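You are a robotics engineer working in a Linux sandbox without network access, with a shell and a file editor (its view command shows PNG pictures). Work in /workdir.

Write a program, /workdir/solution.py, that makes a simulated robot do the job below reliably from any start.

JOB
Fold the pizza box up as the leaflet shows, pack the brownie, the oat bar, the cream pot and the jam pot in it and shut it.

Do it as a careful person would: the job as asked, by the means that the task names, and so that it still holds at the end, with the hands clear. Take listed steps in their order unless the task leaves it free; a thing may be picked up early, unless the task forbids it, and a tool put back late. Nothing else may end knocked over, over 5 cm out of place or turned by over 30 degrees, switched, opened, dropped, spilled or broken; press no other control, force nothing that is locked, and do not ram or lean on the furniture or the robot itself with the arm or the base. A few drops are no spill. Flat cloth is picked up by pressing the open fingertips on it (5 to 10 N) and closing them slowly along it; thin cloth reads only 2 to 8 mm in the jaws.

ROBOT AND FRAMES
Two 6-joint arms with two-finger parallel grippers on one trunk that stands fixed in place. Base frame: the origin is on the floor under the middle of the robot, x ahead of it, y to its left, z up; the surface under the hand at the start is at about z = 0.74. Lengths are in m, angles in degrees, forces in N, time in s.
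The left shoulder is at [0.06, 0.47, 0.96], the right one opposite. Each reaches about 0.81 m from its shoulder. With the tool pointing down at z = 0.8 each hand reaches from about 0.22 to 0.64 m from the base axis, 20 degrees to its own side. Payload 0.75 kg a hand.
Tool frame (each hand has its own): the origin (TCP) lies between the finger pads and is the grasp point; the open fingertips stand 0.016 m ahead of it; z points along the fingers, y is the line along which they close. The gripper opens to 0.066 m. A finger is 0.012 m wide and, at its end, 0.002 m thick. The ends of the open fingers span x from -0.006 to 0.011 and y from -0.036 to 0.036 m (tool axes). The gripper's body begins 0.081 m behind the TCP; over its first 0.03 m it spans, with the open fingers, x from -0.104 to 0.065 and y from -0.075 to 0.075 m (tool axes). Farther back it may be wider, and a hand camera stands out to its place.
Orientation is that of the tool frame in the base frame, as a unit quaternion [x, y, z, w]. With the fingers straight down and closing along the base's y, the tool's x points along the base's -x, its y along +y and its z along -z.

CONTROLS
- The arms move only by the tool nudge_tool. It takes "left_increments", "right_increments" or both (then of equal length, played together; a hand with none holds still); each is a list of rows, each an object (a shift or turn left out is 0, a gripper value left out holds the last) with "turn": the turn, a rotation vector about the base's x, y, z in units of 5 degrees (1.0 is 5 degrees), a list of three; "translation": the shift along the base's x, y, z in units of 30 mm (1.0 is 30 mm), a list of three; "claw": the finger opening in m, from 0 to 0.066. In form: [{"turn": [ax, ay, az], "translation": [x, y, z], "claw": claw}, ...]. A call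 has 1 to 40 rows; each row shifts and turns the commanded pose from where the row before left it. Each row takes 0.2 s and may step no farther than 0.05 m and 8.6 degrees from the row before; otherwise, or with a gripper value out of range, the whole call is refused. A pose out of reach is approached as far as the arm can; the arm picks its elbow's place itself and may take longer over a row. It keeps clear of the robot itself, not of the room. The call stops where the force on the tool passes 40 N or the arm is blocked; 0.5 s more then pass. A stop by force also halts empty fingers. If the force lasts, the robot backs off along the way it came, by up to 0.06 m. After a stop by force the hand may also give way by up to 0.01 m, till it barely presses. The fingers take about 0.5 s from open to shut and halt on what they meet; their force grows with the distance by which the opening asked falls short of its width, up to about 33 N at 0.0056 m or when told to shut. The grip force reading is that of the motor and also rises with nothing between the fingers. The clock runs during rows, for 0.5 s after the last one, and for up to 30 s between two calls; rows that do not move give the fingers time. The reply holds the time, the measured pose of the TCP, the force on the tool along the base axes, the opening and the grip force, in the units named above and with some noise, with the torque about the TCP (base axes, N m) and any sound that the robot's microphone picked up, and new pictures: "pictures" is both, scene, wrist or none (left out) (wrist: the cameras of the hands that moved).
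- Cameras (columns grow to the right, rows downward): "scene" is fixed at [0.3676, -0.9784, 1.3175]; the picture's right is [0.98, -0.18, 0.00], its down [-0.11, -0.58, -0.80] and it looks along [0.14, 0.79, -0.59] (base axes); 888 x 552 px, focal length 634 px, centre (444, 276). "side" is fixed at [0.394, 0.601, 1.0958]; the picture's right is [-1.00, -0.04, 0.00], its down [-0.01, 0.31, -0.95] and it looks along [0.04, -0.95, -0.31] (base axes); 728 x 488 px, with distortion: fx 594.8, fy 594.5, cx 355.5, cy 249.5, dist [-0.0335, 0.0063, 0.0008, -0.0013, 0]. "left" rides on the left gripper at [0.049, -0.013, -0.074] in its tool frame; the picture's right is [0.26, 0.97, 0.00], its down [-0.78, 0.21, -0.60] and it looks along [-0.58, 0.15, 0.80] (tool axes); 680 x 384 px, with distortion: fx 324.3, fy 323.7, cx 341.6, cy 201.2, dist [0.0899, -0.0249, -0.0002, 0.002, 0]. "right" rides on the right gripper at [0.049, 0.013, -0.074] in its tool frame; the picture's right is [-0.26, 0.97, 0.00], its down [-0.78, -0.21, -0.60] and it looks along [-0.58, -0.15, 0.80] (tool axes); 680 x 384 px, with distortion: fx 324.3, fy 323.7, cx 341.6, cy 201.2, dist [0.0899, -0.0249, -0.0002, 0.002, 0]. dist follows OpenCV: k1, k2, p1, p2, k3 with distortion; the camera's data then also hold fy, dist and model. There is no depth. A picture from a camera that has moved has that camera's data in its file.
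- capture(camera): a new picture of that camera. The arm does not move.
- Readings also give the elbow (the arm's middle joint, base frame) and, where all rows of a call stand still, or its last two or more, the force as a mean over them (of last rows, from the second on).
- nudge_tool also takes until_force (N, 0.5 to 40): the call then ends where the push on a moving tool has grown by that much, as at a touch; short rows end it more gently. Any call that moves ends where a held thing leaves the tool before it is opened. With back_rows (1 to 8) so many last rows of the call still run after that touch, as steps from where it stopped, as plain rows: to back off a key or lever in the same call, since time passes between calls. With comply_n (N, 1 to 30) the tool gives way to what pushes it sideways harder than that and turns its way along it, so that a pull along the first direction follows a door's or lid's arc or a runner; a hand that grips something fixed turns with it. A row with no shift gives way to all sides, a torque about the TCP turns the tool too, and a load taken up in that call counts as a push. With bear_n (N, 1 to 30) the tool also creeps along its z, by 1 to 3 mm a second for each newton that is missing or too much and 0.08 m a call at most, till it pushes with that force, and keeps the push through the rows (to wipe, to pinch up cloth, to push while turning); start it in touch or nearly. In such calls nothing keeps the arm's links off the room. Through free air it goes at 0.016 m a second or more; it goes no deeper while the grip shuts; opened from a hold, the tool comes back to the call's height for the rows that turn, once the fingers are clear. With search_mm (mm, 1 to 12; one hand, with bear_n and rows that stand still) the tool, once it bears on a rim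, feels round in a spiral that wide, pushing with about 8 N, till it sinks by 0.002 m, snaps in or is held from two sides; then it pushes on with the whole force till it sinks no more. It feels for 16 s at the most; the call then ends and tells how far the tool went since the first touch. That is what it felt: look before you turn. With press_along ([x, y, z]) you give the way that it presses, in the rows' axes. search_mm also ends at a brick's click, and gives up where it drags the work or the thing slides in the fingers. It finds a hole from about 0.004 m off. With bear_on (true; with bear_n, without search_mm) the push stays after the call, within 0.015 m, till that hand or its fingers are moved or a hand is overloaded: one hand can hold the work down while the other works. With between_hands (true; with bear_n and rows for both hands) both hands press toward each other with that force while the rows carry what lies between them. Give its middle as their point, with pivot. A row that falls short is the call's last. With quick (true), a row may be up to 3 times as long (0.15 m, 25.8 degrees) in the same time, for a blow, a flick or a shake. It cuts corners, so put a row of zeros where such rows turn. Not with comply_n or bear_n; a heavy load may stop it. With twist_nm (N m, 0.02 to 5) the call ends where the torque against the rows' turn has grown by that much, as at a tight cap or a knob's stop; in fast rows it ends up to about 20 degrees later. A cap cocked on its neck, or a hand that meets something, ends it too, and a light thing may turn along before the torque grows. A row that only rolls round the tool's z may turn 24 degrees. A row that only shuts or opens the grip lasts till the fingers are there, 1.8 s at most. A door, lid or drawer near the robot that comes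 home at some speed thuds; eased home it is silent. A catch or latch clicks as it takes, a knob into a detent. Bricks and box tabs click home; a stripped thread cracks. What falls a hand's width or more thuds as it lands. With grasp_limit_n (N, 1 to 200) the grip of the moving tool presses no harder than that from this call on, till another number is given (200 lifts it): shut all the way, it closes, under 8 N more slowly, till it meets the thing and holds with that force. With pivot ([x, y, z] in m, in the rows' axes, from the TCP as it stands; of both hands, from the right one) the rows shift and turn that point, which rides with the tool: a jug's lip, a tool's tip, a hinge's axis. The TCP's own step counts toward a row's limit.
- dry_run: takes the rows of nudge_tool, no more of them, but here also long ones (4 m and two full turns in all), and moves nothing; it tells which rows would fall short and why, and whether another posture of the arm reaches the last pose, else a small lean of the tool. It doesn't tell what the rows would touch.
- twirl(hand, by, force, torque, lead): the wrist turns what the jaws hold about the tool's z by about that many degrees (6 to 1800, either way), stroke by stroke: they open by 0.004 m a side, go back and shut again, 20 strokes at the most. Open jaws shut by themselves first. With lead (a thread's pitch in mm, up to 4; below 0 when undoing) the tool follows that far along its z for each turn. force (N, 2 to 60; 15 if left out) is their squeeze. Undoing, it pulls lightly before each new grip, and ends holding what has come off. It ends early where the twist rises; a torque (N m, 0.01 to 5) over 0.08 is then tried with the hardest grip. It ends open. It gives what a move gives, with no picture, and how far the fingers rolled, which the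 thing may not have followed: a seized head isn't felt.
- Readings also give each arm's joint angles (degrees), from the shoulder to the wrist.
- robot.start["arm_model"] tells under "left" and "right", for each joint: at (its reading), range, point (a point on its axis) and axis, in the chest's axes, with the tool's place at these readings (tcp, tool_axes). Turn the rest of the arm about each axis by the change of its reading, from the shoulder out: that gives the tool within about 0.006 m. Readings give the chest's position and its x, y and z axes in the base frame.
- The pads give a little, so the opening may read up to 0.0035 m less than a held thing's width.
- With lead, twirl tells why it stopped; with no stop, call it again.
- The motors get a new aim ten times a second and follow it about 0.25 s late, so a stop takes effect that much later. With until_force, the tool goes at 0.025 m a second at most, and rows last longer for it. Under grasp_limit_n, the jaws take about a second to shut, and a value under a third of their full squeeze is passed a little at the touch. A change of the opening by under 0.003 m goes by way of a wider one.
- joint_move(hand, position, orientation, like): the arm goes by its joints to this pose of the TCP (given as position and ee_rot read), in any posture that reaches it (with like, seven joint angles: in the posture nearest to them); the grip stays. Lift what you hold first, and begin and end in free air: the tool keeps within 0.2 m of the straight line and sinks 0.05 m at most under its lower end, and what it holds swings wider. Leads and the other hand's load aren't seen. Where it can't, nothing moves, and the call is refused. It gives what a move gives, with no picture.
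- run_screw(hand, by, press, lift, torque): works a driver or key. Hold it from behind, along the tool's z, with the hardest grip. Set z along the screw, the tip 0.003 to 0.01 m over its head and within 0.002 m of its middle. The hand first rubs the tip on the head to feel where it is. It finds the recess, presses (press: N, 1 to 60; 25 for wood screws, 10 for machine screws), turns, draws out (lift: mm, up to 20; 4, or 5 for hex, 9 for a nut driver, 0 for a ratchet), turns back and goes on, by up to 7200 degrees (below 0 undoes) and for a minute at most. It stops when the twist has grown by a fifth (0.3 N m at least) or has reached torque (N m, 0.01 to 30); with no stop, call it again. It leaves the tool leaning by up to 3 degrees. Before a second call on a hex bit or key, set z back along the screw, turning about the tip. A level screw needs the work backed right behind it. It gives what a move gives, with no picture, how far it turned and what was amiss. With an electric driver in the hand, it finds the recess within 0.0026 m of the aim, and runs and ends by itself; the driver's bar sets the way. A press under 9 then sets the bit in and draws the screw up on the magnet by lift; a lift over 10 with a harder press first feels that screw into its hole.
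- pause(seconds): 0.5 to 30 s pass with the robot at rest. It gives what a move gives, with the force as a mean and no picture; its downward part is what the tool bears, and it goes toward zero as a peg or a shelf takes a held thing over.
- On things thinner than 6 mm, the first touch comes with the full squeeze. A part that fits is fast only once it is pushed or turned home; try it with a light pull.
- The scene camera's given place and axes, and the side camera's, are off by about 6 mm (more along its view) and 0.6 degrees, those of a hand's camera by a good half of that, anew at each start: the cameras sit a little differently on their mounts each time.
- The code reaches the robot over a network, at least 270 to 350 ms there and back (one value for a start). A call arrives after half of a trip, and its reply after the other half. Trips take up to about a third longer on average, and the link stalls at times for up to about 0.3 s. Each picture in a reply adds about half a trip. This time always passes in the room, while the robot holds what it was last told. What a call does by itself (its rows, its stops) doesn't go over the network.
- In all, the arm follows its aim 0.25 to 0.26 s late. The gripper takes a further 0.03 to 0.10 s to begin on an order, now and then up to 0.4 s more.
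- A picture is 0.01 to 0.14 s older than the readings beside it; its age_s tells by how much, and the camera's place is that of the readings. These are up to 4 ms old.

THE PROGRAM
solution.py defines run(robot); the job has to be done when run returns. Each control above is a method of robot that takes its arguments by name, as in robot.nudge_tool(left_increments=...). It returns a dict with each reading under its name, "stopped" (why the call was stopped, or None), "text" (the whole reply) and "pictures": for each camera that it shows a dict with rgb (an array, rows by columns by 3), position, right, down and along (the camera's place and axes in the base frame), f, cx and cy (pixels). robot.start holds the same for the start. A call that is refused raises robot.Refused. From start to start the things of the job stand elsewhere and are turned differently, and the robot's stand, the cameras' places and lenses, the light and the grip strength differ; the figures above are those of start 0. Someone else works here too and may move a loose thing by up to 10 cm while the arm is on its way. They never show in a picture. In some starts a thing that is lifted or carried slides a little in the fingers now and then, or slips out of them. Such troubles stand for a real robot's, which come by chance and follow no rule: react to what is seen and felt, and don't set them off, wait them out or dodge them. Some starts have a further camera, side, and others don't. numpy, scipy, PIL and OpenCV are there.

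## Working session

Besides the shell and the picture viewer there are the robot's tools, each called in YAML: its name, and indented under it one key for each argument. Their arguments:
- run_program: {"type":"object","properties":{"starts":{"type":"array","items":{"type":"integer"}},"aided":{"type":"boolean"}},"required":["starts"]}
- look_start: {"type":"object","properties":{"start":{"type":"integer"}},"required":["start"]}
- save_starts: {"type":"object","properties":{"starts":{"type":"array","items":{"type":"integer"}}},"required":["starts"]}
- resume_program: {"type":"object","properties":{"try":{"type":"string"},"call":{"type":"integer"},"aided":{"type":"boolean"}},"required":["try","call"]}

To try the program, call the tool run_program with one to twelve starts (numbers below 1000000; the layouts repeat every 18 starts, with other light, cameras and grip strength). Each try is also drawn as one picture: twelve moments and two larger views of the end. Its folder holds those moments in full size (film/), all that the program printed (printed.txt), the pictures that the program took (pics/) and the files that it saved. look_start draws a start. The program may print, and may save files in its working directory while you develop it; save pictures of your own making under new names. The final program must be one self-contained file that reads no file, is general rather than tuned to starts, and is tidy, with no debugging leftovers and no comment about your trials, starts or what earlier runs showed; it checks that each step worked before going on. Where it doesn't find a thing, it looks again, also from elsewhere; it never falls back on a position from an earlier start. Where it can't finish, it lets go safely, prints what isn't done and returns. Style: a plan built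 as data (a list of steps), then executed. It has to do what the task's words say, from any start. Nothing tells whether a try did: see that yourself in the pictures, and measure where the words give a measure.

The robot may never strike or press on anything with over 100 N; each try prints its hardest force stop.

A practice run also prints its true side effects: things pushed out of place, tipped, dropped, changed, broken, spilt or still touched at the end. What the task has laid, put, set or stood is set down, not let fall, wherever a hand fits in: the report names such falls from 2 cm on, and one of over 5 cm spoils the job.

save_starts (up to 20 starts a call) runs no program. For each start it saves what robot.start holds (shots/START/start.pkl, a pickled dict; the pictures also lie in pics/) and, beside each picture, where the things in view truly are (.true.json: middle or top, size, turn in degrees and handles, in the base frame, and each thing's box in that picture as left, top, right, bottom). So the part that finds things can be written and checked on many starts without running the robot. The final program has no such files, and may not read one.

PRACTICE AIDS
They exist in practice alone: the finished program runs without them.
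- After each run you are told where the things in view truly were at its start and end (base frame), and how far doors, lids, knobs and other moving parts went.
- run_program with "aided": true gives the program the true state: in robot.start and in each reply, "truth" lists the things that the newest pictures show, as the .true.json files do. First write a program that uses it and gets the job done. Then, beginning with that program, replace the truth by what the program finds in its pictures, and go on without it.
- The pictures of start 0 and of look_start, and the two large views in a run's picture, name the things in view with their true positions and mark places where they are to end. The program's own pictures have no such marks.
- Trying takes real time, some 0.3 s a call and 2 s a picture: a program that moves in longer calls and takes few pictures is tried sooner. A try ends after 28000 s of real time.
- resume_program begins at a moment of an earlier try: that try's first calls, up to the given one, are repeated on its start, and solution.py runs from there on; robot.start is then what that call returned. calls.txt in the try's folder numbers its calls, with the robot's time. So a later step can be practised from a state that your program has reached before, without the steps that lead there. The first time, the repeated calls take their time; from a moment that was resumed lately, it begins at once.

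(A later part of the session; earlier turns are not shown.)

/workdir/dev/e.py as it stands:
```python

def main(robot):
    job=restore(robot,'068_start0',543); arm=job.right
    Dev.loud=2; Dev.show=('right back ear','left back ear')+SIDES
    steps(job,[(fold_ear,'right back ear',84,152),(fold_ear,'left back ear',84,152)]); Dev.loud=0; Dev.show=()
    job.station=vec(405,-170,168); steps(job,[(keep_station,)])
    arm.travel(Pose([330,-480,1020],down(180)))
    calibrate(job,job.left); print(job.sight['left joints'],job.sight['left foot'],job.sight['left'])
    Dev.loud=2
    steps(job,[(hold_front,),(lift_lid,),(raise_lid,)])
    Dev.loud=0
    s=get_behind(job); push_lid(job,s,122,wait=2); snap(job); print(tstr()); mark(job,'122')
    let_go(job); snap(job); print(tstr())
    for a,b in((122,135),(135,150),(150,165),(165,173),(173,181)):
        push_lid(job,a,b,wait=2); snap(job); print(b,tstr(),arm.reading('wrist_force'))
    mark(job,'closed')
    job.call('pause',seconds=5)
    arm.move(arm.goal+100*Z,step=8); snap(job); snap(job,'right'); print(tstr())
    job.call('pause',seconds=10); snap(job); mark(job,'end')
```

View /workdir/dev/a.png

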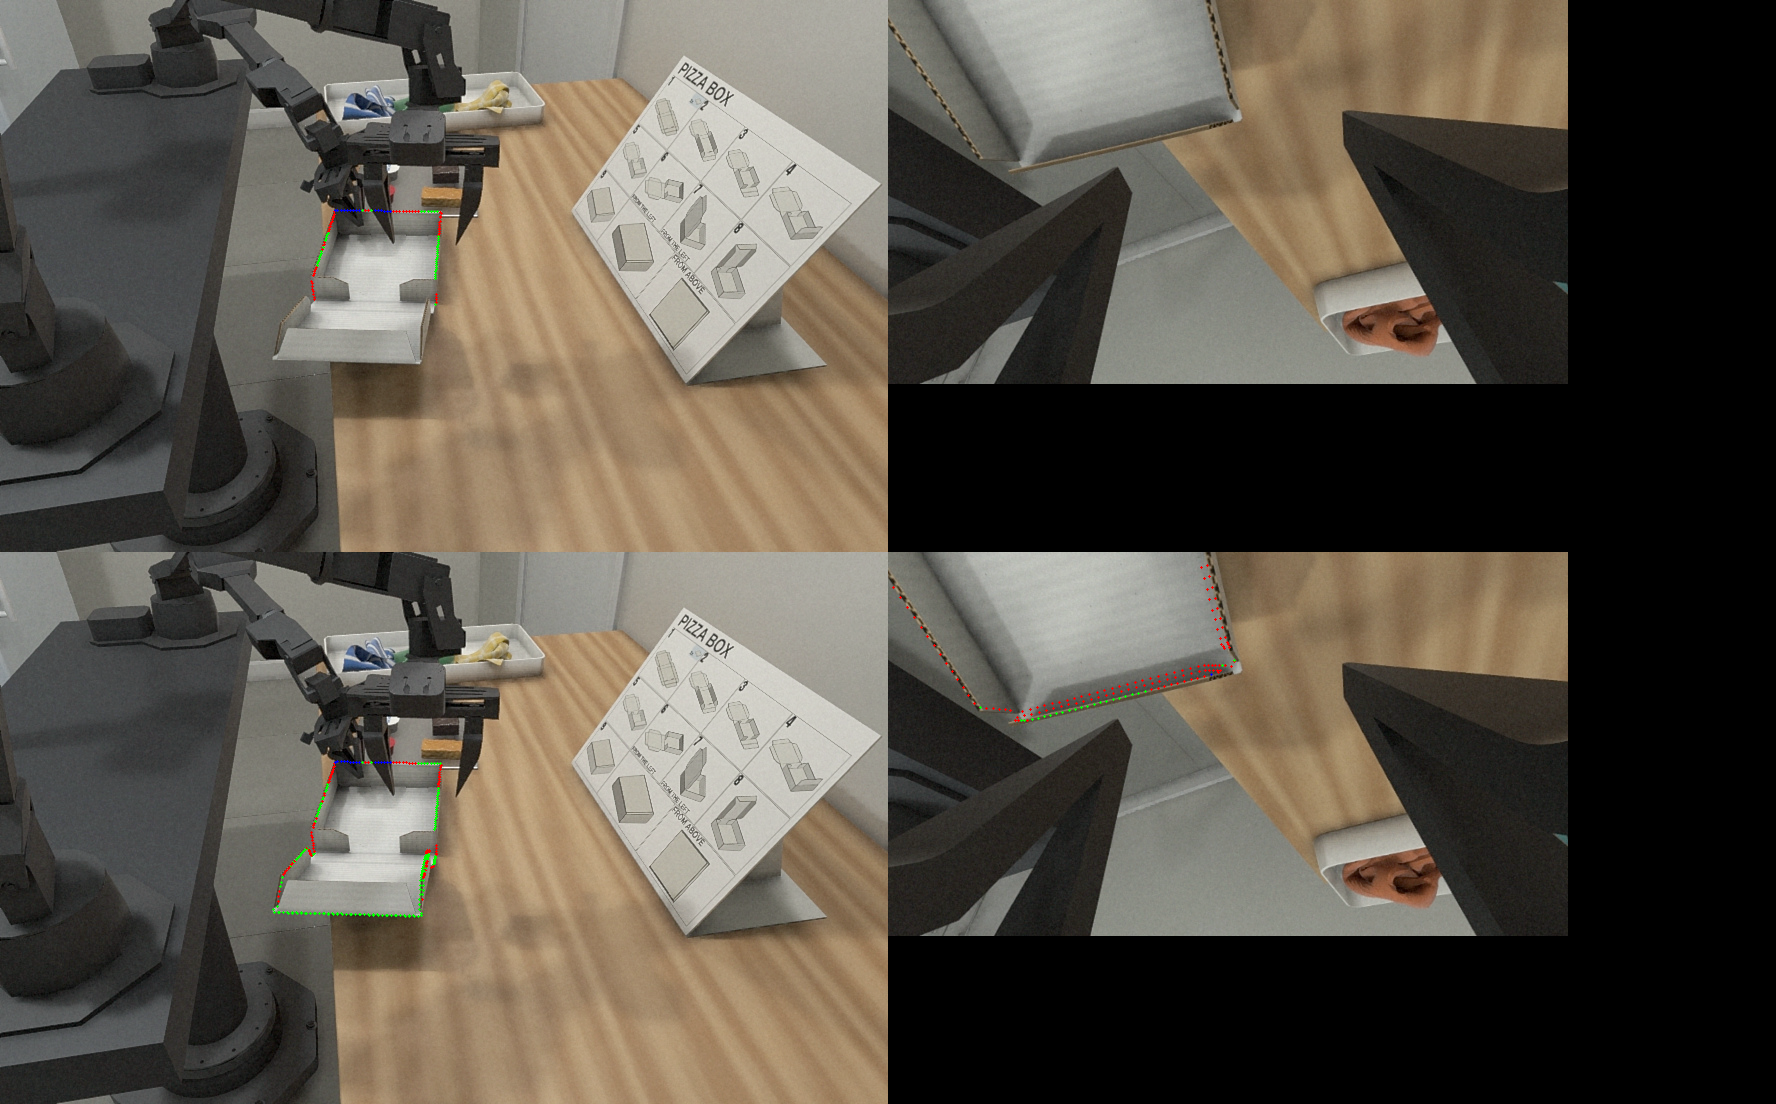

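```bash
cd /workdir/dev; wc -l src/*.py e.py; cat src/m0_geom.py src/m1_card.py
```

```text
   79 src/dev.py
  107 src/m0_geom.py
  110 src/m1_card.py
  324 src/m2_sight.py
  156 src/m3_arm.py
   67 src/m4_job.py
  316 src/m5_fold.py
   78 src/m6_lid.py
   19 e.py
 1256 total
"""Fold a pizza box blank, pack four snacks in it and shut it.

Lengths are in mm and angles in degrees. The box frame lies on the table under the middle of
the box's floor: x toward its right side, y toward its lid, z up.
"""
import cv2
import numpy as np
from scipy.ndimage import map_coordinates
from scipy.spatial.transform import Rotation

X, Y, Z = np.eye(3)
TIP = np.array([3.2, 0, 16])
OPEN = 66.0


class Trouble(Exception):
    """A step could not be finished."""


def vec(*values):
    return np.array(values, float)


def unit(v):
    return v / np.linalg.norm(v, axis=-1, keepdims=True)


def turn(axis, angle):
    return cv2.Rodrigues(np.radians(angle) * np.asarray(axis, float))[0]


def rotvec(R):
    return Rotation.from_matrix(R).as_rotvec(degrees=True)


def wrap(angle):
    return (angle + 180) % 360 - 180


class Pose:
    """A rigid placement; pose @ pose chains two, pose(points) carries points."""

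    def __init__(self, p=(0, 0, 0), R=np.eye(3)):
        self.p, self.R = np.array(p, float), R

    def __matmul__(self, other):
        return Pose(self(other.p), self.R @ other.R)

    def __call__(self, points):
        return np.asarray(points, float) @ self.R.T + self.p

    def __add__(self, shift):
        return Pose(self.p + shift, self.R)

    def inv(self):
        return Pose(-self.p @ self.R, self.R.T)

    def toward(self, other, share):
        return Pose(self.p + share * (other.p - self.p), turn(rotvec(other.R @ self.R.T), share) @ self.R)


def swing(point, axis, angle):
    """The turn about a line."""
    R = turn(axis, angle)
    return Pose(point - R @ point, R)


class Chain:
    """An arm's six joints, from the shoulder to the middle between the fingertips."""
    JOINTS = [0, 1, 3, 4, 5, 6]

    def __init__(self, model, chest):
        self.zero = np.array(model['at'])[self.JOINTS]
        self.range = np.array(model['range'])[self.JOINTS]
        self.points = chest(1000 * np.array(model['point'])[self.JOINTS])
        self.axes = unit(np.array(model['axis'])[self.JOINTS]) @ chest.R.T
        tool = Pose(1000 * np.array(model['tcp']), Rotation.from_matrix(np.array(model['tool_axes']).T).as_matrix())
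        self.tool = chest @ tool @ Pose(TIP)

    def forward(self, q):
        """The fingertips' pose and each joint's axis and point."""
        R, p, axes, points = np.eye(3), np.zeros(3), np.empty((6, 3)), np.empty((6, 3))
        for i in range(6):
            axes[i], points[i] = R @ self.axes[i], R @ self.points[i] + p
            R = R @ turn(self.axes[i], q[i] - self.zero[i])
            p = points[i] - R @ self.points[i]
        return Pose(p, R) @ self.tool, axes, points

    def inverse(self, pose, q):
        """The joint angles near q for a pose, and how far they miss it."""
        for _ in range(40):
            now, axes, points = self.forward(q)
            miss = np.r_[pose.p - now.p, 200 * np.radians(rotvec(pose.R @ now.R.T))]
            if np.linalg.norm(miss) < 0.02:
                break
            J = np.vstack([np.cross(axes, now.p - points).T, 200 * axes.T])
            step = np.degrees(J.T @ np.linalg.solve(J @ J.T + 10 * np.eye(6), miss))
            q = np.clip(q + step * min(1, 20 / np.abs(step).max()), *self.range.T)
        return q, np.linalg.norm(miss)

    def weight(self, q):
        """Roughly the torque that the arm's own weight puts on each joint, in N m."""
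        pose, axes, points = self.forward(q)
        masses = [(0.9, pose(vec(15, 0, -136)), 6), (0.7, (points[2] + points[4]) / 2, 3), (1.2, (points[1] + points[2]) / 2, 2)]
        return sum(-0.00981 * kg * np.cross(axes, at - points)[:, 2] * (np.arange(6) < n) for kg, at, n in masses)


CARD = 3.0


class Panel:
    """A convex piece of the blank, as it lies flat, with the crease that joins it to its parent."""

    def __init__(self, parent, crease, out, outline):
        self.parent, self.out = parent, vec(*out, 0)
        self.crease, self.axis = vec(*crease, CARD / 2), np.cross(self.out, Z)
        self.outline = np.array(outline, float)
        along = np.roll(self.outline, -1, 0) - self.outline
        normals = unit(along[:, ::-1] * [1, -1])
        self.normals = normals * np.sign((self.outline[0] - self.outline.mean(0)) @ normals[0])
        self.planes = np.vstack([Z, -Z, np.c_[self.normals, np.zeros(len(normals))]])
        self.limits = np.r_[CARD, 0, (self.normals * self.outline).sum(1)]

    def covers(self, points):
        return (points[:, :2] @ self.normals.T <= self.limits[2:]).all(1)


def strip(y0, half0, y1, half1, x=0):
    return [(x - half0, y0), (x + half0, y0), (x + half1, y1), (x - half1, y1)]


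def blank():
    panels = {
        'floor': Panel(None, (0, 0), (0, 1), strip(-91.5, 86.5, 91.5, 86.5)),
        'front wall': Panel('floor', (0, -91.5), (0, -1), strip(-91.5, 88, -134.6, 88)),
        'wall top': Panel('front wall', (0, -134.6), (0, -1), strip(-134.6, 83.5, -141.6, 83.5)),
        'inner wall': Panel('wall top', (0, -141.6), (0, -1), strip(-141.6, 83.5, -182.3, 81.2)),
        'back wall': Panel('floor', (0, 91.5), (0, 1), strip(91.5, 87, 135.2, 87)),
        'lid': Panel('back wall', (0, 135.2), (0, 1), strip(135.2, 82.7, 308, 82.7)),
        'lid flap': Panel('lid', (0, 308.6), (0, 1), strip(308, 77.3, 342, 66))}
    for side, s in (('right', 1), ('left', -1)):
        for name, parent, crease, out, outline in [
                ('side', 'floor', (86.5, 0), (1, 0), [(86.5, -88), (129.8, -88), (129.8, 88), (86.5, 88)]),
                ('front ear', side + ' side', (0, -88), (0, -1), [(90, -88), (90, -143.8), (118, -143.8), (128, -123), (128, -88)]),
                ('back ear', side + ' side', (0, 88), (0, 1), [(90, 88), (90, 138.2), (118, 138.2), (128, 118), (128, 88)]),
                ('lid wing', 'lid', (81.5, 0), (1, 0), [(82.7, 139.5), (94.5, 144.4), (106.8, 159), (117.3, 178.6), (117.3, 287), (82.7, 301.2)]),
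                ('tab', 'inner wall', (0, -182), (0, -1), strip(-182.3, 16.5, -185.2, 15, 48))]:
            panels[f'{side} {name}'] = Panel(parent, np.multiply(crease, [s, 1]), np.multiply(out, [s, 1]), np.multiply(outline, [s, 1]))
    return panels


PANELS = blank()
NAMES = list(PANELS)
SLOTS = [Panel(None, (0, 0), (0, 1), strip(-86.8, 18, -82.4, 18, x)) for x in (-47.8, 47.8)]


def folded(angles):
    """Each panel's pose in the box frame."""
    poses = {'floor': Pose()}
    for name, panel in list(PANELS.items())[1:]:
        poses[name] = poses[panel.parent] @ swing(panel.crease, panel.axis, angles[name])
    return poses


def hangs_on(name, ancestor):
    return name is not None and (name == ancestor or hangs_on(PANELS[name].parent, ancestor))


def rim_points(panel, spacing):
    points, normals = [], []
    for a, b, normal in zip(panel.outline, np.roll(panel.outline, -1, 0), panel.normals):
        length = np.linalg.norm(b - a)
        if length > 8:
            for share in np.linspace(2.5 / length, 1 - 2.5 / length, max(2, round(length / spacing))):
                points.append([*(a + share * (b - a)), CARD])
                normals.append([*normal, 0])
    return np.reshape(points, (-1, 3)), np.reshape(normals, (-1, 3))


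def joined(points, normals):
    """Whether the blank goes on beyond these points of a panel's rim."""
    return np.any([panel.covers(points + 0.5 * normals) for panel in PANELS.values()], 0)


def card_edges():
    """Points on the cut edges of both faces and on the creases' outside, in the flat blank: panel, place and direction."""
    parts = []
    for name, panel in [*PANELS.items(), *(('floor', slot) for slot in SLOTS)]:
        points, normals = rim_points(panel, 5)
        slot = panel in SLOTS
        for face, keep in ((points, slot | ~joined(points, normals)), (points - CARD * Z, np.full(len(points), not slot))):
            parts.append((np.full(keep.sum(), NAMES.index(name)), face[keep], np.cross(Z, normals[keep])))
    return [np.concatenate(column) for column in zip(*parts)]


EDGE_PANEL, EDGE_POINT, EDGE_ALONG = card_edges()
WHITE = {name: np.r_[True, True, joined((panel.outline + np.roll(panel.outline, -1, 0)) / 2, panel.normals)] for name, panel in PANELS.items()}
OWNERS = np.array([[hangs_on(name, ancestor) for ancestor in NAMES] for name in NAMES])


def cast(poses, origin, rays):
    """For rays in the box frame: whether they first meet a white face, and how far away."""
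    depth, white = np.full(len(rays), np.inf), np.zeros(len(rays), bool)
    for name, panel in PANELS.items():
        start, ways = poses[name].inv()(origin), rays @ poses[name].R
        rate = ways @ panel.planes.T + 1e-12
        reach = (panel.limits - panel.planes @ start) / rate
        entries = np.where(rate < 0, reach, -np.inf)
        enter = entries.max(1)
        hit = (enter > 0) & (enter < np.where(rate > 0, reach, np.inf).min(1)) & (enter < depth)
        face = WHITE[name][entries[hit].argmax(1)]
        if name == 'floor':
            face &= ~np.any([slot.covers(start + enter[hit, None] * ways[hit]) for slot in SLOTS], 0)
        depth[hit], white[hit] = enter[hit], face
    return white, depth
```

```bash
cd /workdir/dev; cat src/m2_sight.py
```

```text
class Picture:
    """A camera's picture, with the lens and the place that the robot reports for it."""

    def __init__(self, camera, data, joints=None):
        self.camera, self.rgb, self.joints = camera, np.asarray(data['rgb']), joints
        self.focal = vec(data['f'], data.get('fy', data['f']))
        self.centre = vec(data['cx'], data['cy'])
        self.dist = np.array(data.get('dist', np.zeros(5)), float)
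        axes = Rotation.from_matrix(np.array([data['right'], data['down'], data['along']]).T).as_matrix()
        self.reported = Pose(1000 * np.array(data['position']), axes)
        self.size = vec(*self.rgb.shape[1::-1])
        self.blue = cv2.GaussianBlur(self.rgb[:, :, 2].astype(np.float32), (0, 0), 0.7)
        self.bright = np.percentile(self.blue, 97)
        self.glow = cv2.dilate(np.max(self.rgb, 2), np.ones((7, 7)))
        self.clear = np.ones(self.blue.shape, np.uint8)
        self.gaps = None

    def project(self, points):
        """Pixels of points given in the camera's axes."""
        xy = np.clip(points[..., :2] / np.maximum(points[..., 2:], 1), -1.5, 1.5)
        k1, k2, p1, p2, k3 = self.dist
        r = (xy * xy).sum(-1, keepdims=True)
        skew = 2 * xy * (xy @ [p2, p1])[..., None] + r * [p2, p1]
        return (xy * (1 + r * (k1 + r * (k2 + r * k3))) + skew) * self.focal + self.centre

    def rays(self, pixels):
        xy = (pixels - self.centre) / self.focal
        for _ in range(5):
            rays = np.concatenate([xy, np.ones_like(xy[..., :1])], -1)
            xy = xy + (pixels - self.project(rays * 10)) / self.focal
        return unit(np.concatenate([xy, np.ones_like(xy[..., :1])], -1))

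    def shows(self, pixels):
        inside = ((pixels > 5) & (pixels < self.size - 6)).all(-1)
        u, v = np.moveaxis(np.clip(pixels, 0, self.size - 1).astype(int), -1, 0)
        return inside & (self.clear[v, u] > 0)

    def lit(self, pixels):
        """Whether there is anything bright near these pixels."""
        u, v = np.moveaxis(np.clip(pixels, 0, self.size - 1).astype(int), -1, 0)
        return self.glow[v, u] > 0.3 * self.bright

    def gap(self, pixels, normals, most):
        """How far each pixel is from a white-to-dark edge that faces the way of its normal, as a share of most."""
        if self.gaps is None:
            level = np.log(self.blue + 0.08 * self.bright)
            gx, gy = (cv2.Sobel(level, cv2.CV_32F, *d) / 8 for d in ((1, 0), (0, 1)))
            ridge = cv2.Canny((gx * 2000).astype(np.int16), (gy * 2000).astype(np.int16), 130, 200, L2gradient=True) > 0
            ridge &= (cv2.dilate(self.blue, np.ones((5, 5))) > 0.42 * self.bright) & (self.clear > 0)
            facing = np.degrees(np.arctan2(-gy, -gx))
            self.gaps = np.array([cv2.distanceTransform(np.uint8(~(ridge & (np.abs(wrap(facing - 22.5 * k)) < 28))), cv2.DIST_L2, 3) for k in range(16)])
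        k = np.round(np.degrees(np.arctan2(normals[..., 1], normals[..., 0])) / 22.5).astype(int) % 16
        u, v = np.moveaxis(np.clip(pixels + 0.5, 0, self.size - 1).astype(int), -1, 0)
        return np.where(self.shows(pixels), np.minimum(self.gaps[k, v, u] / most, 1), 0.7)

    def edges(self, pixels, normals, reach):
        """The offset along each normal to a white-to-dark edge; whether there is one; whether the spot is lit."""
        steps = np.arange(-reach - 2, reach + 2.1, 0.5)
        line = pixels[:, None] + steps[None, :, None] * normals[:, None]
        value = map_coordinates(self.blue, [line[..., 1], line[..., 0]], order=1, mode='nearest')
        before, after = value[:, :-8], value[:, 8:]
        slope = value[:, 3:-5] - value[:, 5:-3]
        good = (np.minimum(after, value[:, 6:-2]) < 0.72 * before) & (before > 0.35 * self.bright)
        k = (slope * good * (1 - 0.3 * np.abs(steps[4:-4]) / reach)).argmax(1)
        rows = np.arange(len(k))
        found = good[rows, k] & (k > 0) & (k < slope.shape[1] - 1)
        k = np.clip(k, 1, slope.shape[1] - 2)
        a, b, c = (slope[rows, k + i] for i in (-1, 0, 1))
        offset = steps[k + 4] + 0.5 * np.clip(0.5 * (a - c) / np.minimum(a - 2 * b + c, -1e-6), -1, 1)
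        return offset, found, value.max(1) > 0.35 * self.bright


def finger_edges():
    """Points on the outline of the open fingertips as a hand's camera sees them, in the fingertips' frame."""
    points, dark, along = [], [], []
    for s in (1, -1):
        high, low = vec(4.8, 32.7 * s, 0), vec(-4.8, 32.7 * s, 0)
        for a, b, inward in [(high, low, -Z), (low, low + vec(-4, s, -12), X), (high + vec(0.3, 1.2 * s, 0), high + vec(2.4, 7.5 * s, -12), -X)]:
            for share in np.linspace(0.2, 0.8, 6):
                points.append(a + share * (b - a))
                along.append(unit(b - a))
                dark.append(inward)
    return np.array(points), np.array(along), np.array(dark)


FINGER_POINT, FINGER_ALONG, FINGER_DARK = finger_edges()
FINGER_HULL = np.array([(6.8, 31, 2), (-6.5, 31, 2), (6.8, 36, 2), (18, 35, -62), (-28, 35, -62), (14, 74, -62), (-28, 74, -62)])


class Sight:
    """What the pictures tell, as one Kalman filter: the box's place and fold angles, and the errors of the
    arms' readings and of the cameras' mounts. Each picture's card edges are matched with a model of the blank."""

    def __init__(self, chains):
        self.chains, self.index, spread = chains, {}, []
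        parts = [('box', [150, 150, 2, 30]), ('folds', [0.01] * len(NAMES)), ('scene', [8] * 3 + [0.7] * 3), ('shake', [0.3] * 3 + [0.08] * 3)]
        for hand in chains:
            parts += [(hand, [3, 3, 5, 0.3, 0.3, 0.3]), (hand + ' foot', [4, 4, 4]),
                      (hand + ' joints', [0.8, 1, 1, 2, 2, 3.5]), (hand + ' sag', [0.001, 0.05, 0.05, 0.3, 0.3, 0.001])]
        for name, sigmas in parts:
            self.index[name] = np.arange(len(spread), len(spread) + len(sigmas))
            spread += sigmas
        self.x, self.P = np.zeros(len(spread)), np.diag(np.square(spread))
        self.x[self.index['box']] = 430, -220, 740, 180
        for hand in chains:
            self.x[self.index[hand + ' sag']] = 0, 0.08, 0, -0.25, -0.35, 0

    def __getitem__(self, name):
        return self.x[self.index[name]]

    def fold_index(self, name):
        return self.index['folds'][NAMES.index(name)]

    @property
    def box(self):
        return Pose(self['box'][:3], turn(Z, self['box'][3]))

    @property
    def angles(self):
        return dict(zip(NAMES, self['folds']))

    def bend(self, hand, q):
        """How far the true joint angles lie from their readings."""
        return self[hand + ' joints'] + self[hand + ' sag'] * self.chains[hand].weight(q)

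    def hand(self, hand, q):
        """Where the fingertips truly are at these joint readings."""
        return self.chains[hand].forward(q + self.bend(hand, q))[0] + self[hand + ' foot']

    def doubt(self, shift=0.0, spin=0.0, folds=None):
        """Allow for the box having moved, and for creases having changed by about so much: {panel: (angle, spread)}."""
        i = self.index['box']
        self.P[i, i] += np.square([shift, shift, 0, spin])
        for name, (angle, spread) in (folds or {}).items():
            i = self.fold_index(name)
            self.P[i, :] = self.P[:, i] = 0
            self.x[i], self.P[i, i] = angle, spread ** 2

    def mount(self, picture):
        """A hand camera's pose in the fingertips' frame."""
        given = self.chains[picture.camera].forward(picture.joints)[0].inv() @ picture.reported
        return given @ Pose(self[picture.camera][:3], turn(self[picture.camera][3:], 1))

    def eye(self, picture):
        if picture.joints is None:
            pose = picture.reported @ Pose(self['scene'][:3], turn(self['scene'][3:], 1))
        else:
            pose = self.hand(picture.camera, picture.joints) @ self.mount(picture)
        return pose @ Pose(self['shake'][:3], turn(self['shake'][3:], 1))

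    def mask_fingers(self, picture):
        if picture.joints is not None:
            for s in (1, -1):
                pixels = picture.project(self.mount(picture).inv()(FINGER_HULL * [1, s, 1]))
                cv2.fillConvexPoly(picture.clear, cv2.convexHull(pixels.astype(np.int32)), 0)

    def outline(self, picture, among=None):
        """The model's white-to-dark edges in a picture: their numbers, places in the box frame, pixels and normals."""
        poses, eye = folded(self.angles), self.box.inv() @ self.eye(picture)
        n = np.arange(len(EDGE_PANEL)) if among is None else np.flatnonzero(among[EDGE_PANEL])
        R, p = (np.array([getattr(poses[name], part) for name in NAMES])[EDGE_PANEL[n]] for part in 'Rp')
        points = np.einsum('nij,nj->ni', R, EDGE_POINT[n]) + p
        local = eye.inv()(points)
        pixels = picture.project(local)
        run = picture.project(eye.inv()(points + np.einsum('nij,nj->ni', R, EDGE_ALONG[n]))) - pixels
        keep = picture.shows(pixels) & (local[:, 2] > 20) & (np.linalg.norm(run, axis=1) > 0.25 * picture.focal[0] / local[:, 2])
        n, points, pixels, normals = n[keep], points[keep], pixels[keep], unit(run[keep])[:, ::-1] * [1, -1]
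        probes = pixels[:, None] + vec(-1.7, -0.5, 0.5, 1.7)[:, None] * normals[:, None]
        white, depth = (a.reshape(-1, 4) for a in cast(poses, eye.p, picture.rays(probes.reshape(-1, 2)) @ eye.R.T))
        own = np.abs(depth[:, 1:3].min(1) - np.linalg.norm(points - eye.p, axis=1)) < 5
        keep = own & (white[:, 0] == white[:, 1]) & (white[:, 1] != white[:, 2]) & (white[:, 2] == white[:, 3])
        return n[keep], points[keep], pixels[keep], (normals * np.where(white[:, :1], 1, -1))[keep]

    def slopes(self, picture, n, points):
        """How the pixels of these model points move with each entry of the state."""
        box, eye, poses = self.box, self.eye(picture), folded(self.angles)
        world, degree = box(points), np.radians(1)
        moves = np.zeros((len(points), len(self.x), 3))
        i = self.index['box']
        moves[:, i[:3]] = np.eye(3)
        moves[:, i[3]] = degree * np.cross(Z, world - box.p)
        for k, name in enumerate(NAMES[1:], 1):
            hinge = box @ poses[name]
            moves[:, self.fold_index(name)] = degree * OWNERS[EDGE_PANEL[n], k, None] * np.cross(hinge.R @ PANELS[name].axis, world - hinge(PANELS[name].crease))
        if picture.joints is not None:
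            hand = picture.camera
            _, axes, joints = self.chains[hand].forward(picture.joints + self.bend(hand, picture.joints))
            moves[:, self.index[hand + ' foot']] = -np.eye(3)
            moves[:, self.index[hand + ' joints']] = -degree * np.cross(axes, world[:, None] - joints)
            moves[:, self.index[hand + ' sag']] = moves[:, self.index[hand + ' joints']] * self.chains[hand].weight(picture.joints)[:, None]
        return self.lens_slopes(picture, eye.inv()(world), moves @ eye.R, (picture.camera, 'shake'))

    def lens_slopes(self, picture, local, moves, mounts):
        for name in mounts:
            moves[:, self.index[name][:3]] = -np.eye(3)
            moves[:, self.index[name][3:]] = -np.radians(1) * np.cross(np.eye(3), local[:, None])
        lens = np.stack([picture.project(local + 0.5 * d) - picture.project(local - 0.5 * d) for d in np.eye(3)], 1)
        return moves @ lens

    def correct(self, prior, slopes, offsets, weights):
        """One step of the iterated update; returns the covariance that goes with it."""
        info = np.linalg.inv(self.P) + slopes.T @ (weights[:, None] * slopes)
        self.x = prior + np.linalg.solve(info, slopes.T @ (weights * (offsets + slopes @ (self.x - prior))))
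        return np.linalg.inv(info)

    def see_fingers(self, picture):
        """Place a hand's camera on its hand by where it shows the open fingertips."""
        prior = self.x.copy()
        for reach in (20, 12, 6, 3, 2):
            back = self.mount(picture).inv()
            pixels = picture.project(back(FINGER_POINT))
            normals = unit(picture.project(back(FINGER_POINT + FINGER_ALONG)) - pixels)[:, ::-1] * [1, -1]
            normals *= np.sign(((picture.project(back(FINGER_POINT + FINGER_DARK)) - pixels) * normals).sum(1))[:, None]
            offsets, found, _ = picture.edges(pixels, normals, reach)
            slopes = self.lens_slopes(picture, back(FINGER_POINT), np.zeros((len(pixels), len(self.x), 3)), (picture.camera,))
            after = self.correct(prior, np.einsum('ndk,nk->nd', slopes, normals), offsets, 0.3 * found / (1 + (3 * offsets / reach) ** 2))
        if found.mean() < 0.75 or np.median(np.abs(offsets)) > 0.8:
            self.x = prior
            return False
        self.P = after
        return True

    def search(self, picture, prior, among):
        """Move the state to where the model's edges lie best on the picture's, within what is in doubt."""
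        n, points, pixels, normals = self.outline(picture, among)
        if len(n) < 12:
            return
        some = np.linspace(0, len(n) - 1, min(len(n), 160)).astype(int)
        pixels, normals, root = pixels[some], normals[some], np.linalg.cholesky(self.P)
        slopes = np.einsum('ndk,de->nke', self.slopes(picture, n[some], points[some]), root)
        _, strength, modes = np.linalg.svd(slopes.reshape(-1, len(root)), full_matrices=False)
        strength /= np.sqrt(len(some))
        modes = modes[strength > 1]
        if not len(modes):
            return
        slopes, random = slopes @ modes.T, np.random.default_rng(len(n))
        here = modes @ np.linalg.solve(root, self.x - prior)
        best = np.zeros((1, len(modes)))
        for spread in np.geomspace(1.3 * strength[0], 1, 7):
            trials = best[random.integers(len(best), size=900)] + random.normal(size=(900, len(modes))) * np.minimum(1, spread / strength[:len(modes)])
            trials = np.vstack([best, trials])
            cost = picture.gap(pixels + np.einsum('nke,te->tnk', slopes, trials), normals, 3 + 0.6 * spread).mean(1)
            best = trials[np.argsort(cost + 0.004 * ((trials + here) ** 2).sum(1))[:20]]
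        self.x = self.x + root @ modes.T @ best[0]

    def update(self, picture, among=None, least=0.55):
        """Take in a picture. False, with nothing changed, if the model does not fit it."""
        i = self.index['shake']
        self.P[i, :] = self.P[:, i] = 0
        self.x[i], self.P[i, i] = 0, np.square([0.3] * 3 + [0.08] * 3)
        prior, self.shown = self.x.copy(), 0
        self.mask_fingers(picture)
        self.search(picture, prior, among)
        for reach in (8, 5, 3, 2.5, 2.5):
            n, points, pixels, normals = self.outline(picture, among)
            if len(n) < 12:
                self.x = prior
                return False
            offsets, found, lit = picture.edges(pixels, normals, reach)
            slopes = np.einsum('ndk,nk->nd', self.slopes(picture, n, points), normals)
            after = self.correct(prior, slopes, offsets, 0.2 * found / (1 + (3 * offsets / reach) ** 2))
        near = found & (np.abs(offsets) < 1.5)
        self.shown = lit.sum()
        self.match = near.sum() / max(lit.sum(), 1), near.sum()
        if near.sum() < max(12, least * self.shown):
            self.x = prior
            return False
        self.P = after
        return True

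    def find_box(self, picture, span, spin, among=None):
        """Look for the box, folded as it is, anywhere within span and spin of where it was thought to be."""
        _, points, pixels, normals = self.outline(picture, among)
        some = np.linspace(0, len(points) - 1, 100).astype(int)
        back, origin, places = self.eye(picture).inv(), self['box'], []
        shifts = np.mgrid[-span:span + 1:10, -span:span + 1:10, 0:1].reshape(3, -1).T + origin[:3]
        for change in np.arange(-spin, spin + 1, 3):
            trial = picture.project(back(shifts[:, None] + points[some] @ turn(Z, origin[3] + change).T))
            cost = picture.gap(trial, normals[some] @ turn(Z, change)[:2, :2], 12).mean(1)
            places.append((cost.min(), *shifts[cost.argmin()], origin[3] + change))
        x, P, i = self.x, self.P, self.index['box'][[0, 1, 3]]
        for _, *place in sorted(places)[:4]:
            self.x, self.P = x.copy(), P.copy()
            self.x[self.index['box']] = place
            self.P[i, :] = self.P[:, i] = 0
            self.P[i, i] = np.square([12, 12, 3])
            if self.update(picture, among):
                return True
        self.x, self.P = x, P
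        return False

    def scan(self, pictures, name, low, high, among):
        """Try a crease at all angles in a range; keep the one that the pictures bear out best."""
        i, angles, scores = self.fold_index(name), np.arange(low, high + 1, 2.0), []
        for self.x[i] in angles:
            score = 0
            for picture in pictures:
                n, _, pixels, normals = self.outline(picture, among)
                near = picture.joints is not None
                lit = picture.lit(pixels)
                score += (1 if near else 0.5) * (lit * (0.6 - picture.gap(pixels, normals, 7 if near else 3))).sum()
            scores.append(score)
        self.doubt(folds={name: (angles[np.argmax(scores)], 2.5)})
        self.scores = angles, np.array(scores)
        return max(scores)

    @staticmethod
    def moved(ranges):
        """For each panel, which of these creases move it."""
        return OWNERS[:, [name in ranges for name in NAMES]]

    def observe(self, pictures, ranges, shift):
        """Take in pictures after the box may have slid by about shift, and creases may have moved within ranges.
        False if one of them shows enough of the box's place and does not fit."""
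        names, moved = [name for name in NAMES if name in ranges], self.moved(ranges)
        self.doubt(shift, shift / 4, {name: (np.clip(self.angles[name], *ranges[name]), 0.01) for name in names})
        found = [(self.update(picture, ~moved.any(1)), self.shown > 60) for picture in pictures]
        if not any(fits for fits, _ in found) or found[0] == (False, True):
            return False
        for k, name in enumerate(names):
            self.scan(pictures, name, *ranges[name], moved[:, k] & ~moved[:, k + 1:].any(1))
        return not names or any([self.update(picture) for picture in pictures])
```

```bash
cd /workdir/dev; cat src/m3_arm.py src/m4_job.py
```

```text
FRICTION = vec(0.15, 0.75, 0.4, 0.1, 0.15, 0.15)
STIFFNESS = vec(2.2, 4.4, 4, 1.35, 2.5, 0.18)


def down(azimuth):
    """Fingers straight down, with the camera's side toward this azimuth."""
    return turn(Z, azimuth) @ np.diag([1.0, -1, -1])


class Arm:
    """Moves one hand's fingertips to true poses in the base frame, allowing for the joints' errors, friction and give."""

    def __init__(self, job, name):
        self.job, self.name, self.chain = job, name, job.sight.chains[name]
        self.slack = np.zeros(6)
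        self.claw = 1000 * self.reading('gripper_width')
        self.anchor()

    def reading(self, name):
        return np.array(self.job.reply[f'{self.name}_{name}'])

    @property
    def q(self):
        tool = Pose(1000 * self.reading('position'), Rotation.from_quat(self.reading('ee_rot')).as_matrix())
        return self.chain.inverse(tool @ Pose(TIP), self.reading('joint angles')[Chain.JOINTS])[0]

    @property
    def pose(self):
        return self.job.sight.hand(self.name, self.q)

    @property
    def width(self):
        return 1000 * float(self.reading('gripper_width'))

    def anchor(self):
        """Reckon the next move from where the hand has come to rest."""
        self.q_goal, self.goal, self.load = self.q, self.pose, np.zeros(6)
        self.aim = self.chain.forward(self.q_goal + FRICTION * self.slack)[0]

    def solve(self, pose, q=None):
        """The joint readings at which the fingertips have this pose, and how far they miss it."""
        sight, miss = self.job.sight, 0
        if q is None:
            way = pose.p - 200 * pose.R[:, 2] - self.chain.points[0]
            mirror = np.sign(self.chain.axes[0, 2])
            q = vec(mirror * np.degrees(np.arctan2(way[1], way[0])), 25, 80, 0, 70, 0)
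            q[5] = mirror * rotvec(self.chain.forward(q)[0].R.T @ pose.R)[2]
        for _ in range(2):
            bend = sight.bend(self.name, q)
            q, miss = self.chain.inverse(pose + -sight[self.name + ' foot'], q + bend)
            q = q - bend
        return q, miss

    def reaches(self, pose):
        """Whether the pose is in easy reach."""
        q, miss = self.solve(pose)
        return miss < 1 and q[2] > 36

    def easier(self, path):
        """Which of two ways round, 1 or -1, the wrist takes a path with less strain."""
        return min((1, -1), key=lambda side: max(abs(q[5]) + 100 * miss for q, miss in map(self.solve, path(side))))

    def facing(self, target, R, distance):
        """A pose in reach from which the hand's camera has a point in view."""
        s = 1 if self.name == 'right' else -1
        pose = Pose(target - R @ (distance * vec(-0.58, -0.15 * s, 0.8) + vec(46, 13 * s, -90)), R)
        for _ in range(15):
            if not self.reaches(pose):
                pose += 20 * unit((self.chain.points[0] - pose.p) * [1, 1, 0])
        return pose

    def rows_to(self, q, claw):
        """The rows that take the command on to these joint readings."""
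        self.slack = np.clip(self.slack + (q - self.q_goal) / 0.12, -1, 1)
        if self.load[2] < -10:
            self.slack[1] = max(self.slack[1], 0.2)
        pose, axes, points = self.chain.forward(q)
        give = (np.cross(axes, pose.p - points) @ self.load[:3] + axes @ self.load[3:]) / 1000 / STIFFNESS
        aim = self.chain.forward(q + FRICTION * self.slack + give)[0]
        shift, spin = aim(-TIP) - self.aim(-TIP), rotvec(aim.R @ self.aim.R.T)
        count = int(max(np.linalg.norm(shift) / 49, np.linalg.norm(spin) / 8.5)) + 1
        self.q_goal, self.aim = q, aim
        row = {'translation': (shift / count / 30).tolist(), 'turn': (spin / count / 5).tolist(), 'claw': float(np.clip(claw, 0, OPEN)) / 1000}
        return [row] * count

    def send(self, rows, free, **options):
        for first in range(0, len(rows), 40):
            reply = self.job.call('nudge_tool', **{self.name + '_increments': rows[first:first + 40]}, **options)
            if reply['stopped']:
                self.slack = np.zeros(6)
                break
        if free or reply['stopped']:
            self.anchor()
        return reply

    def move(self, *path, claw=None, step=30, spin=7, free=True, push=None, wait=0, **options):
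        """Go straight from pose to pose; claw may list one opening for each. push is the force and the torque
        (N mm, about the fingertips) to put on what the fingers touch; in touch it lasts till another is given."""
        rows, stops, start = [], [], self.load
        end = push if push is not None else np.zeros(6) if free else start
        for pose, self.claw in zip(path, np.broadcast_to(self.claw if claw is None else claw, len(path))):
            count = int(max(np.linalg.norm(pose.p - self.goal.p) / step, np.linalg.norm(rotvec(pose.R @ self.goal.R.T)) / spin)) + 1
            stops += [(self.goal.toward(pose, i / count), self.claw) for i in range(1, count + 1)]
            self.goal = pose
        stops += stops[-1:] * wait
        for i, (pose, opening) in enumerate(stops, 1):
            q, miss = self.solve(pose, self.q_goal)
            if miss > 6:
                raise Trouble(f'the {self.name} hand cannot reach {pose.p.round()}')
            self.load = start + (end - start) * min(1, i / min(3, len(stops)))
            rows += self.rows_to(q, opening)
        return self.send(rows, free, **options)

    def travel(self, pose, claw=None, height=850):
        """Go to a pose by the joints, through free air, with the fingertips at that height or higher on the way."""
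        self.claw = self.claw if claw is None else claw
        q, miss = self.solve(pose)
        if miss > 2:
            raise Trouble(f'the {self.name} hand cannot reach {pose.p.round()}')
        stops = [self.solve(self.goal + max(0, height - self.goal.p[2]) * Z, self.q_goal)[0], self.solve(pose + max(0, height - pose.p[2]) * Z, q)[0], q]
        rows, self.goal, self.load = [], pose, np.zeros(6)
        for stop in stops:
            start = self.q_goal
            count = int(np.max(np.abs(stop - start) / [5, 5, 5, 7, 7, 7.5]) + 0.9)
            for i in range(1, count + 1):
                rows += self.rows_to(start + (stop - start) * i / count, self.claw)
        return self.send(rows or self.rows_to(q, self.claw), True)

    def settle(self, pose, within=1.2, tries=3, **options):
        """Correct what the soft joints have left of a move."""
        for _ in range(tries):
            now = self.pose
            if np.linalg.norm(now.p - pose.p) < within and np.linalg.norm(rotvec(now.R @ pose.R.T)) < 0.6 * within:
                break
            self.move(pose, wait=1, **options)


class Cell:
    """The robot, its arms and what it has seen."""

    def __init__(self, robot):
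        self.robot, self.reply = robot, robot.start
        chest = Pose(1000 * np.array(self.reply['chest position']), np.array(self.reply['chest axes']).T)
        self.sight = Sight({hand: Chain(self.reply['arm_model'][hand], chest) for hand in ('right', 'left')})
        self.right, self.left = Arm(self, 'right'), Arm(self, 'left')

    def call(self, control, **arguments):
        reply = getattr(self.robot, control)(**arguments)
        self.reply = {**self.reply, **reply}
        return reply

    def picture(self, camera):
        data = self.call('capture', camera=camera)['pictures'][camera]
        return Picture(camera, data, None if camera == 'scene' else getattr(self, camera).q)


class Job(Cell):
    """The robot at work on the box."""
    edge = station = None

    def look(self, ranges=None, shift=6):
        """See where the box lies, and how the creases named stand within their ranges."""
        sight, ranges = self.sight, ranges or {}
        for attempt in range(3):
            scene = self.picture('scene')
            pictures = [scene, self.picture('right')]
            if sight.observe(pictures, ranges, shift):
                return
            if sight.find_box(scene, 130, 36, ~sight.moved(ranges).any(1)) and sight.observe(pictures, ranges, 3):
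                return
            self.right.travel(sight.box @ Pose([40, 120 * attempt, 230], down(0)), claw=OPEN)
        raise Trouble('the box cannot be made out')

    def hover(self, place, claw=OPEN):
        """Bring the right hand to a pose that goes with the box, and look; again if the box has been moved meanwhile."""
        for _ in range(3):
            pose = place()
            if np.linalg.norm(self.right.goal.p - pose.p) < 25 and np.linalg.norm(rotvec(self.right.goal.R @ pose.R.T)) < 8:
                return
            self.right.travel(pose, claw=claw)
            self.look(shift=2)
        raise Trouble('the box does not stay in its place')


VIEWS = {'right': [((0, 40), 0, (0, 0), 280), ((0, -80), 70, (0, 20), 200), ((0, 200), -70, (20, 0), 210), ((0, 130), 20, (0, -35), 200)],
         'left': [((0, -60), -70, (0, 0), 360), ((0, -100), -120, (20, 0), 280), ((0, -100), -10, (25, 0), 260), ((0, -80), -60, (20, 15), 290)]}


def table_edge(sight, picture):
    """How far ahead the table's near edge lies: where its wood begins, to the right of the robot's middle."""
    xs, ys = np.meshgrid(np.arange(120, 420, 4), np.arange(-600, 100, 10))
    pixels = picture.project(sight.eye(picture).inv()(np.dstack([xs, ys, np.full(xs.shape, sight.box.p[2])])))
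    u, v = np.moveaxis(np.clip(pixels, 0, picture.size - 1).astype(int), -1, 0)
    red, _, blue = np.moveaxis(cv2.blur(picture.rgb, (3, 3))[v, u].astype(float), -1, 0)
    wood = picture.shows(pixels) & (red > 1.45 * blue + 10) & (red > 0.3 * picture.bright)
    share = wood.mean(0)
    return xs[0, np.argmax(share > 0.35 * share.max())]


def survey(job):
    """Find the blank, and learn the right arm's errors from pictures of it taken in several postures."""
    sight, arm = job.sight, job.right
    job.left.travel(Pose([300, 330, 1000], down(180)))
    for spot in ([330, -420, 1020], [300, -150, 1050], [350, -600, 1000]):
        arm.travel(Pose(spot, down(180)))
        scene = job.picture('scene')
        if sight.find_box(scene, 190, 54):
            break
    else:
        raise Trouble('the blank is not to be seen')
    job.edge = table_edge(sight, scene)
    calibrate(job, job.right)


def calibrate(job, arm):
    """Learn an arm's errors from pictures of the blank taken in several postures."""
    sight = job.sight
    for target, azimuth, lean, distance in VIEWS[arm.name]:
        arm.travel(arm.facing(sight.box([*target, 0]), sight.box.R @ turn([*lean, 0], 1) @ down(azimuth), distance))
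        picture = job.picture(arm.name)
        sight.see_fingers(picture)
        if not sight.update(picture):
            job.look(shift=20)
```

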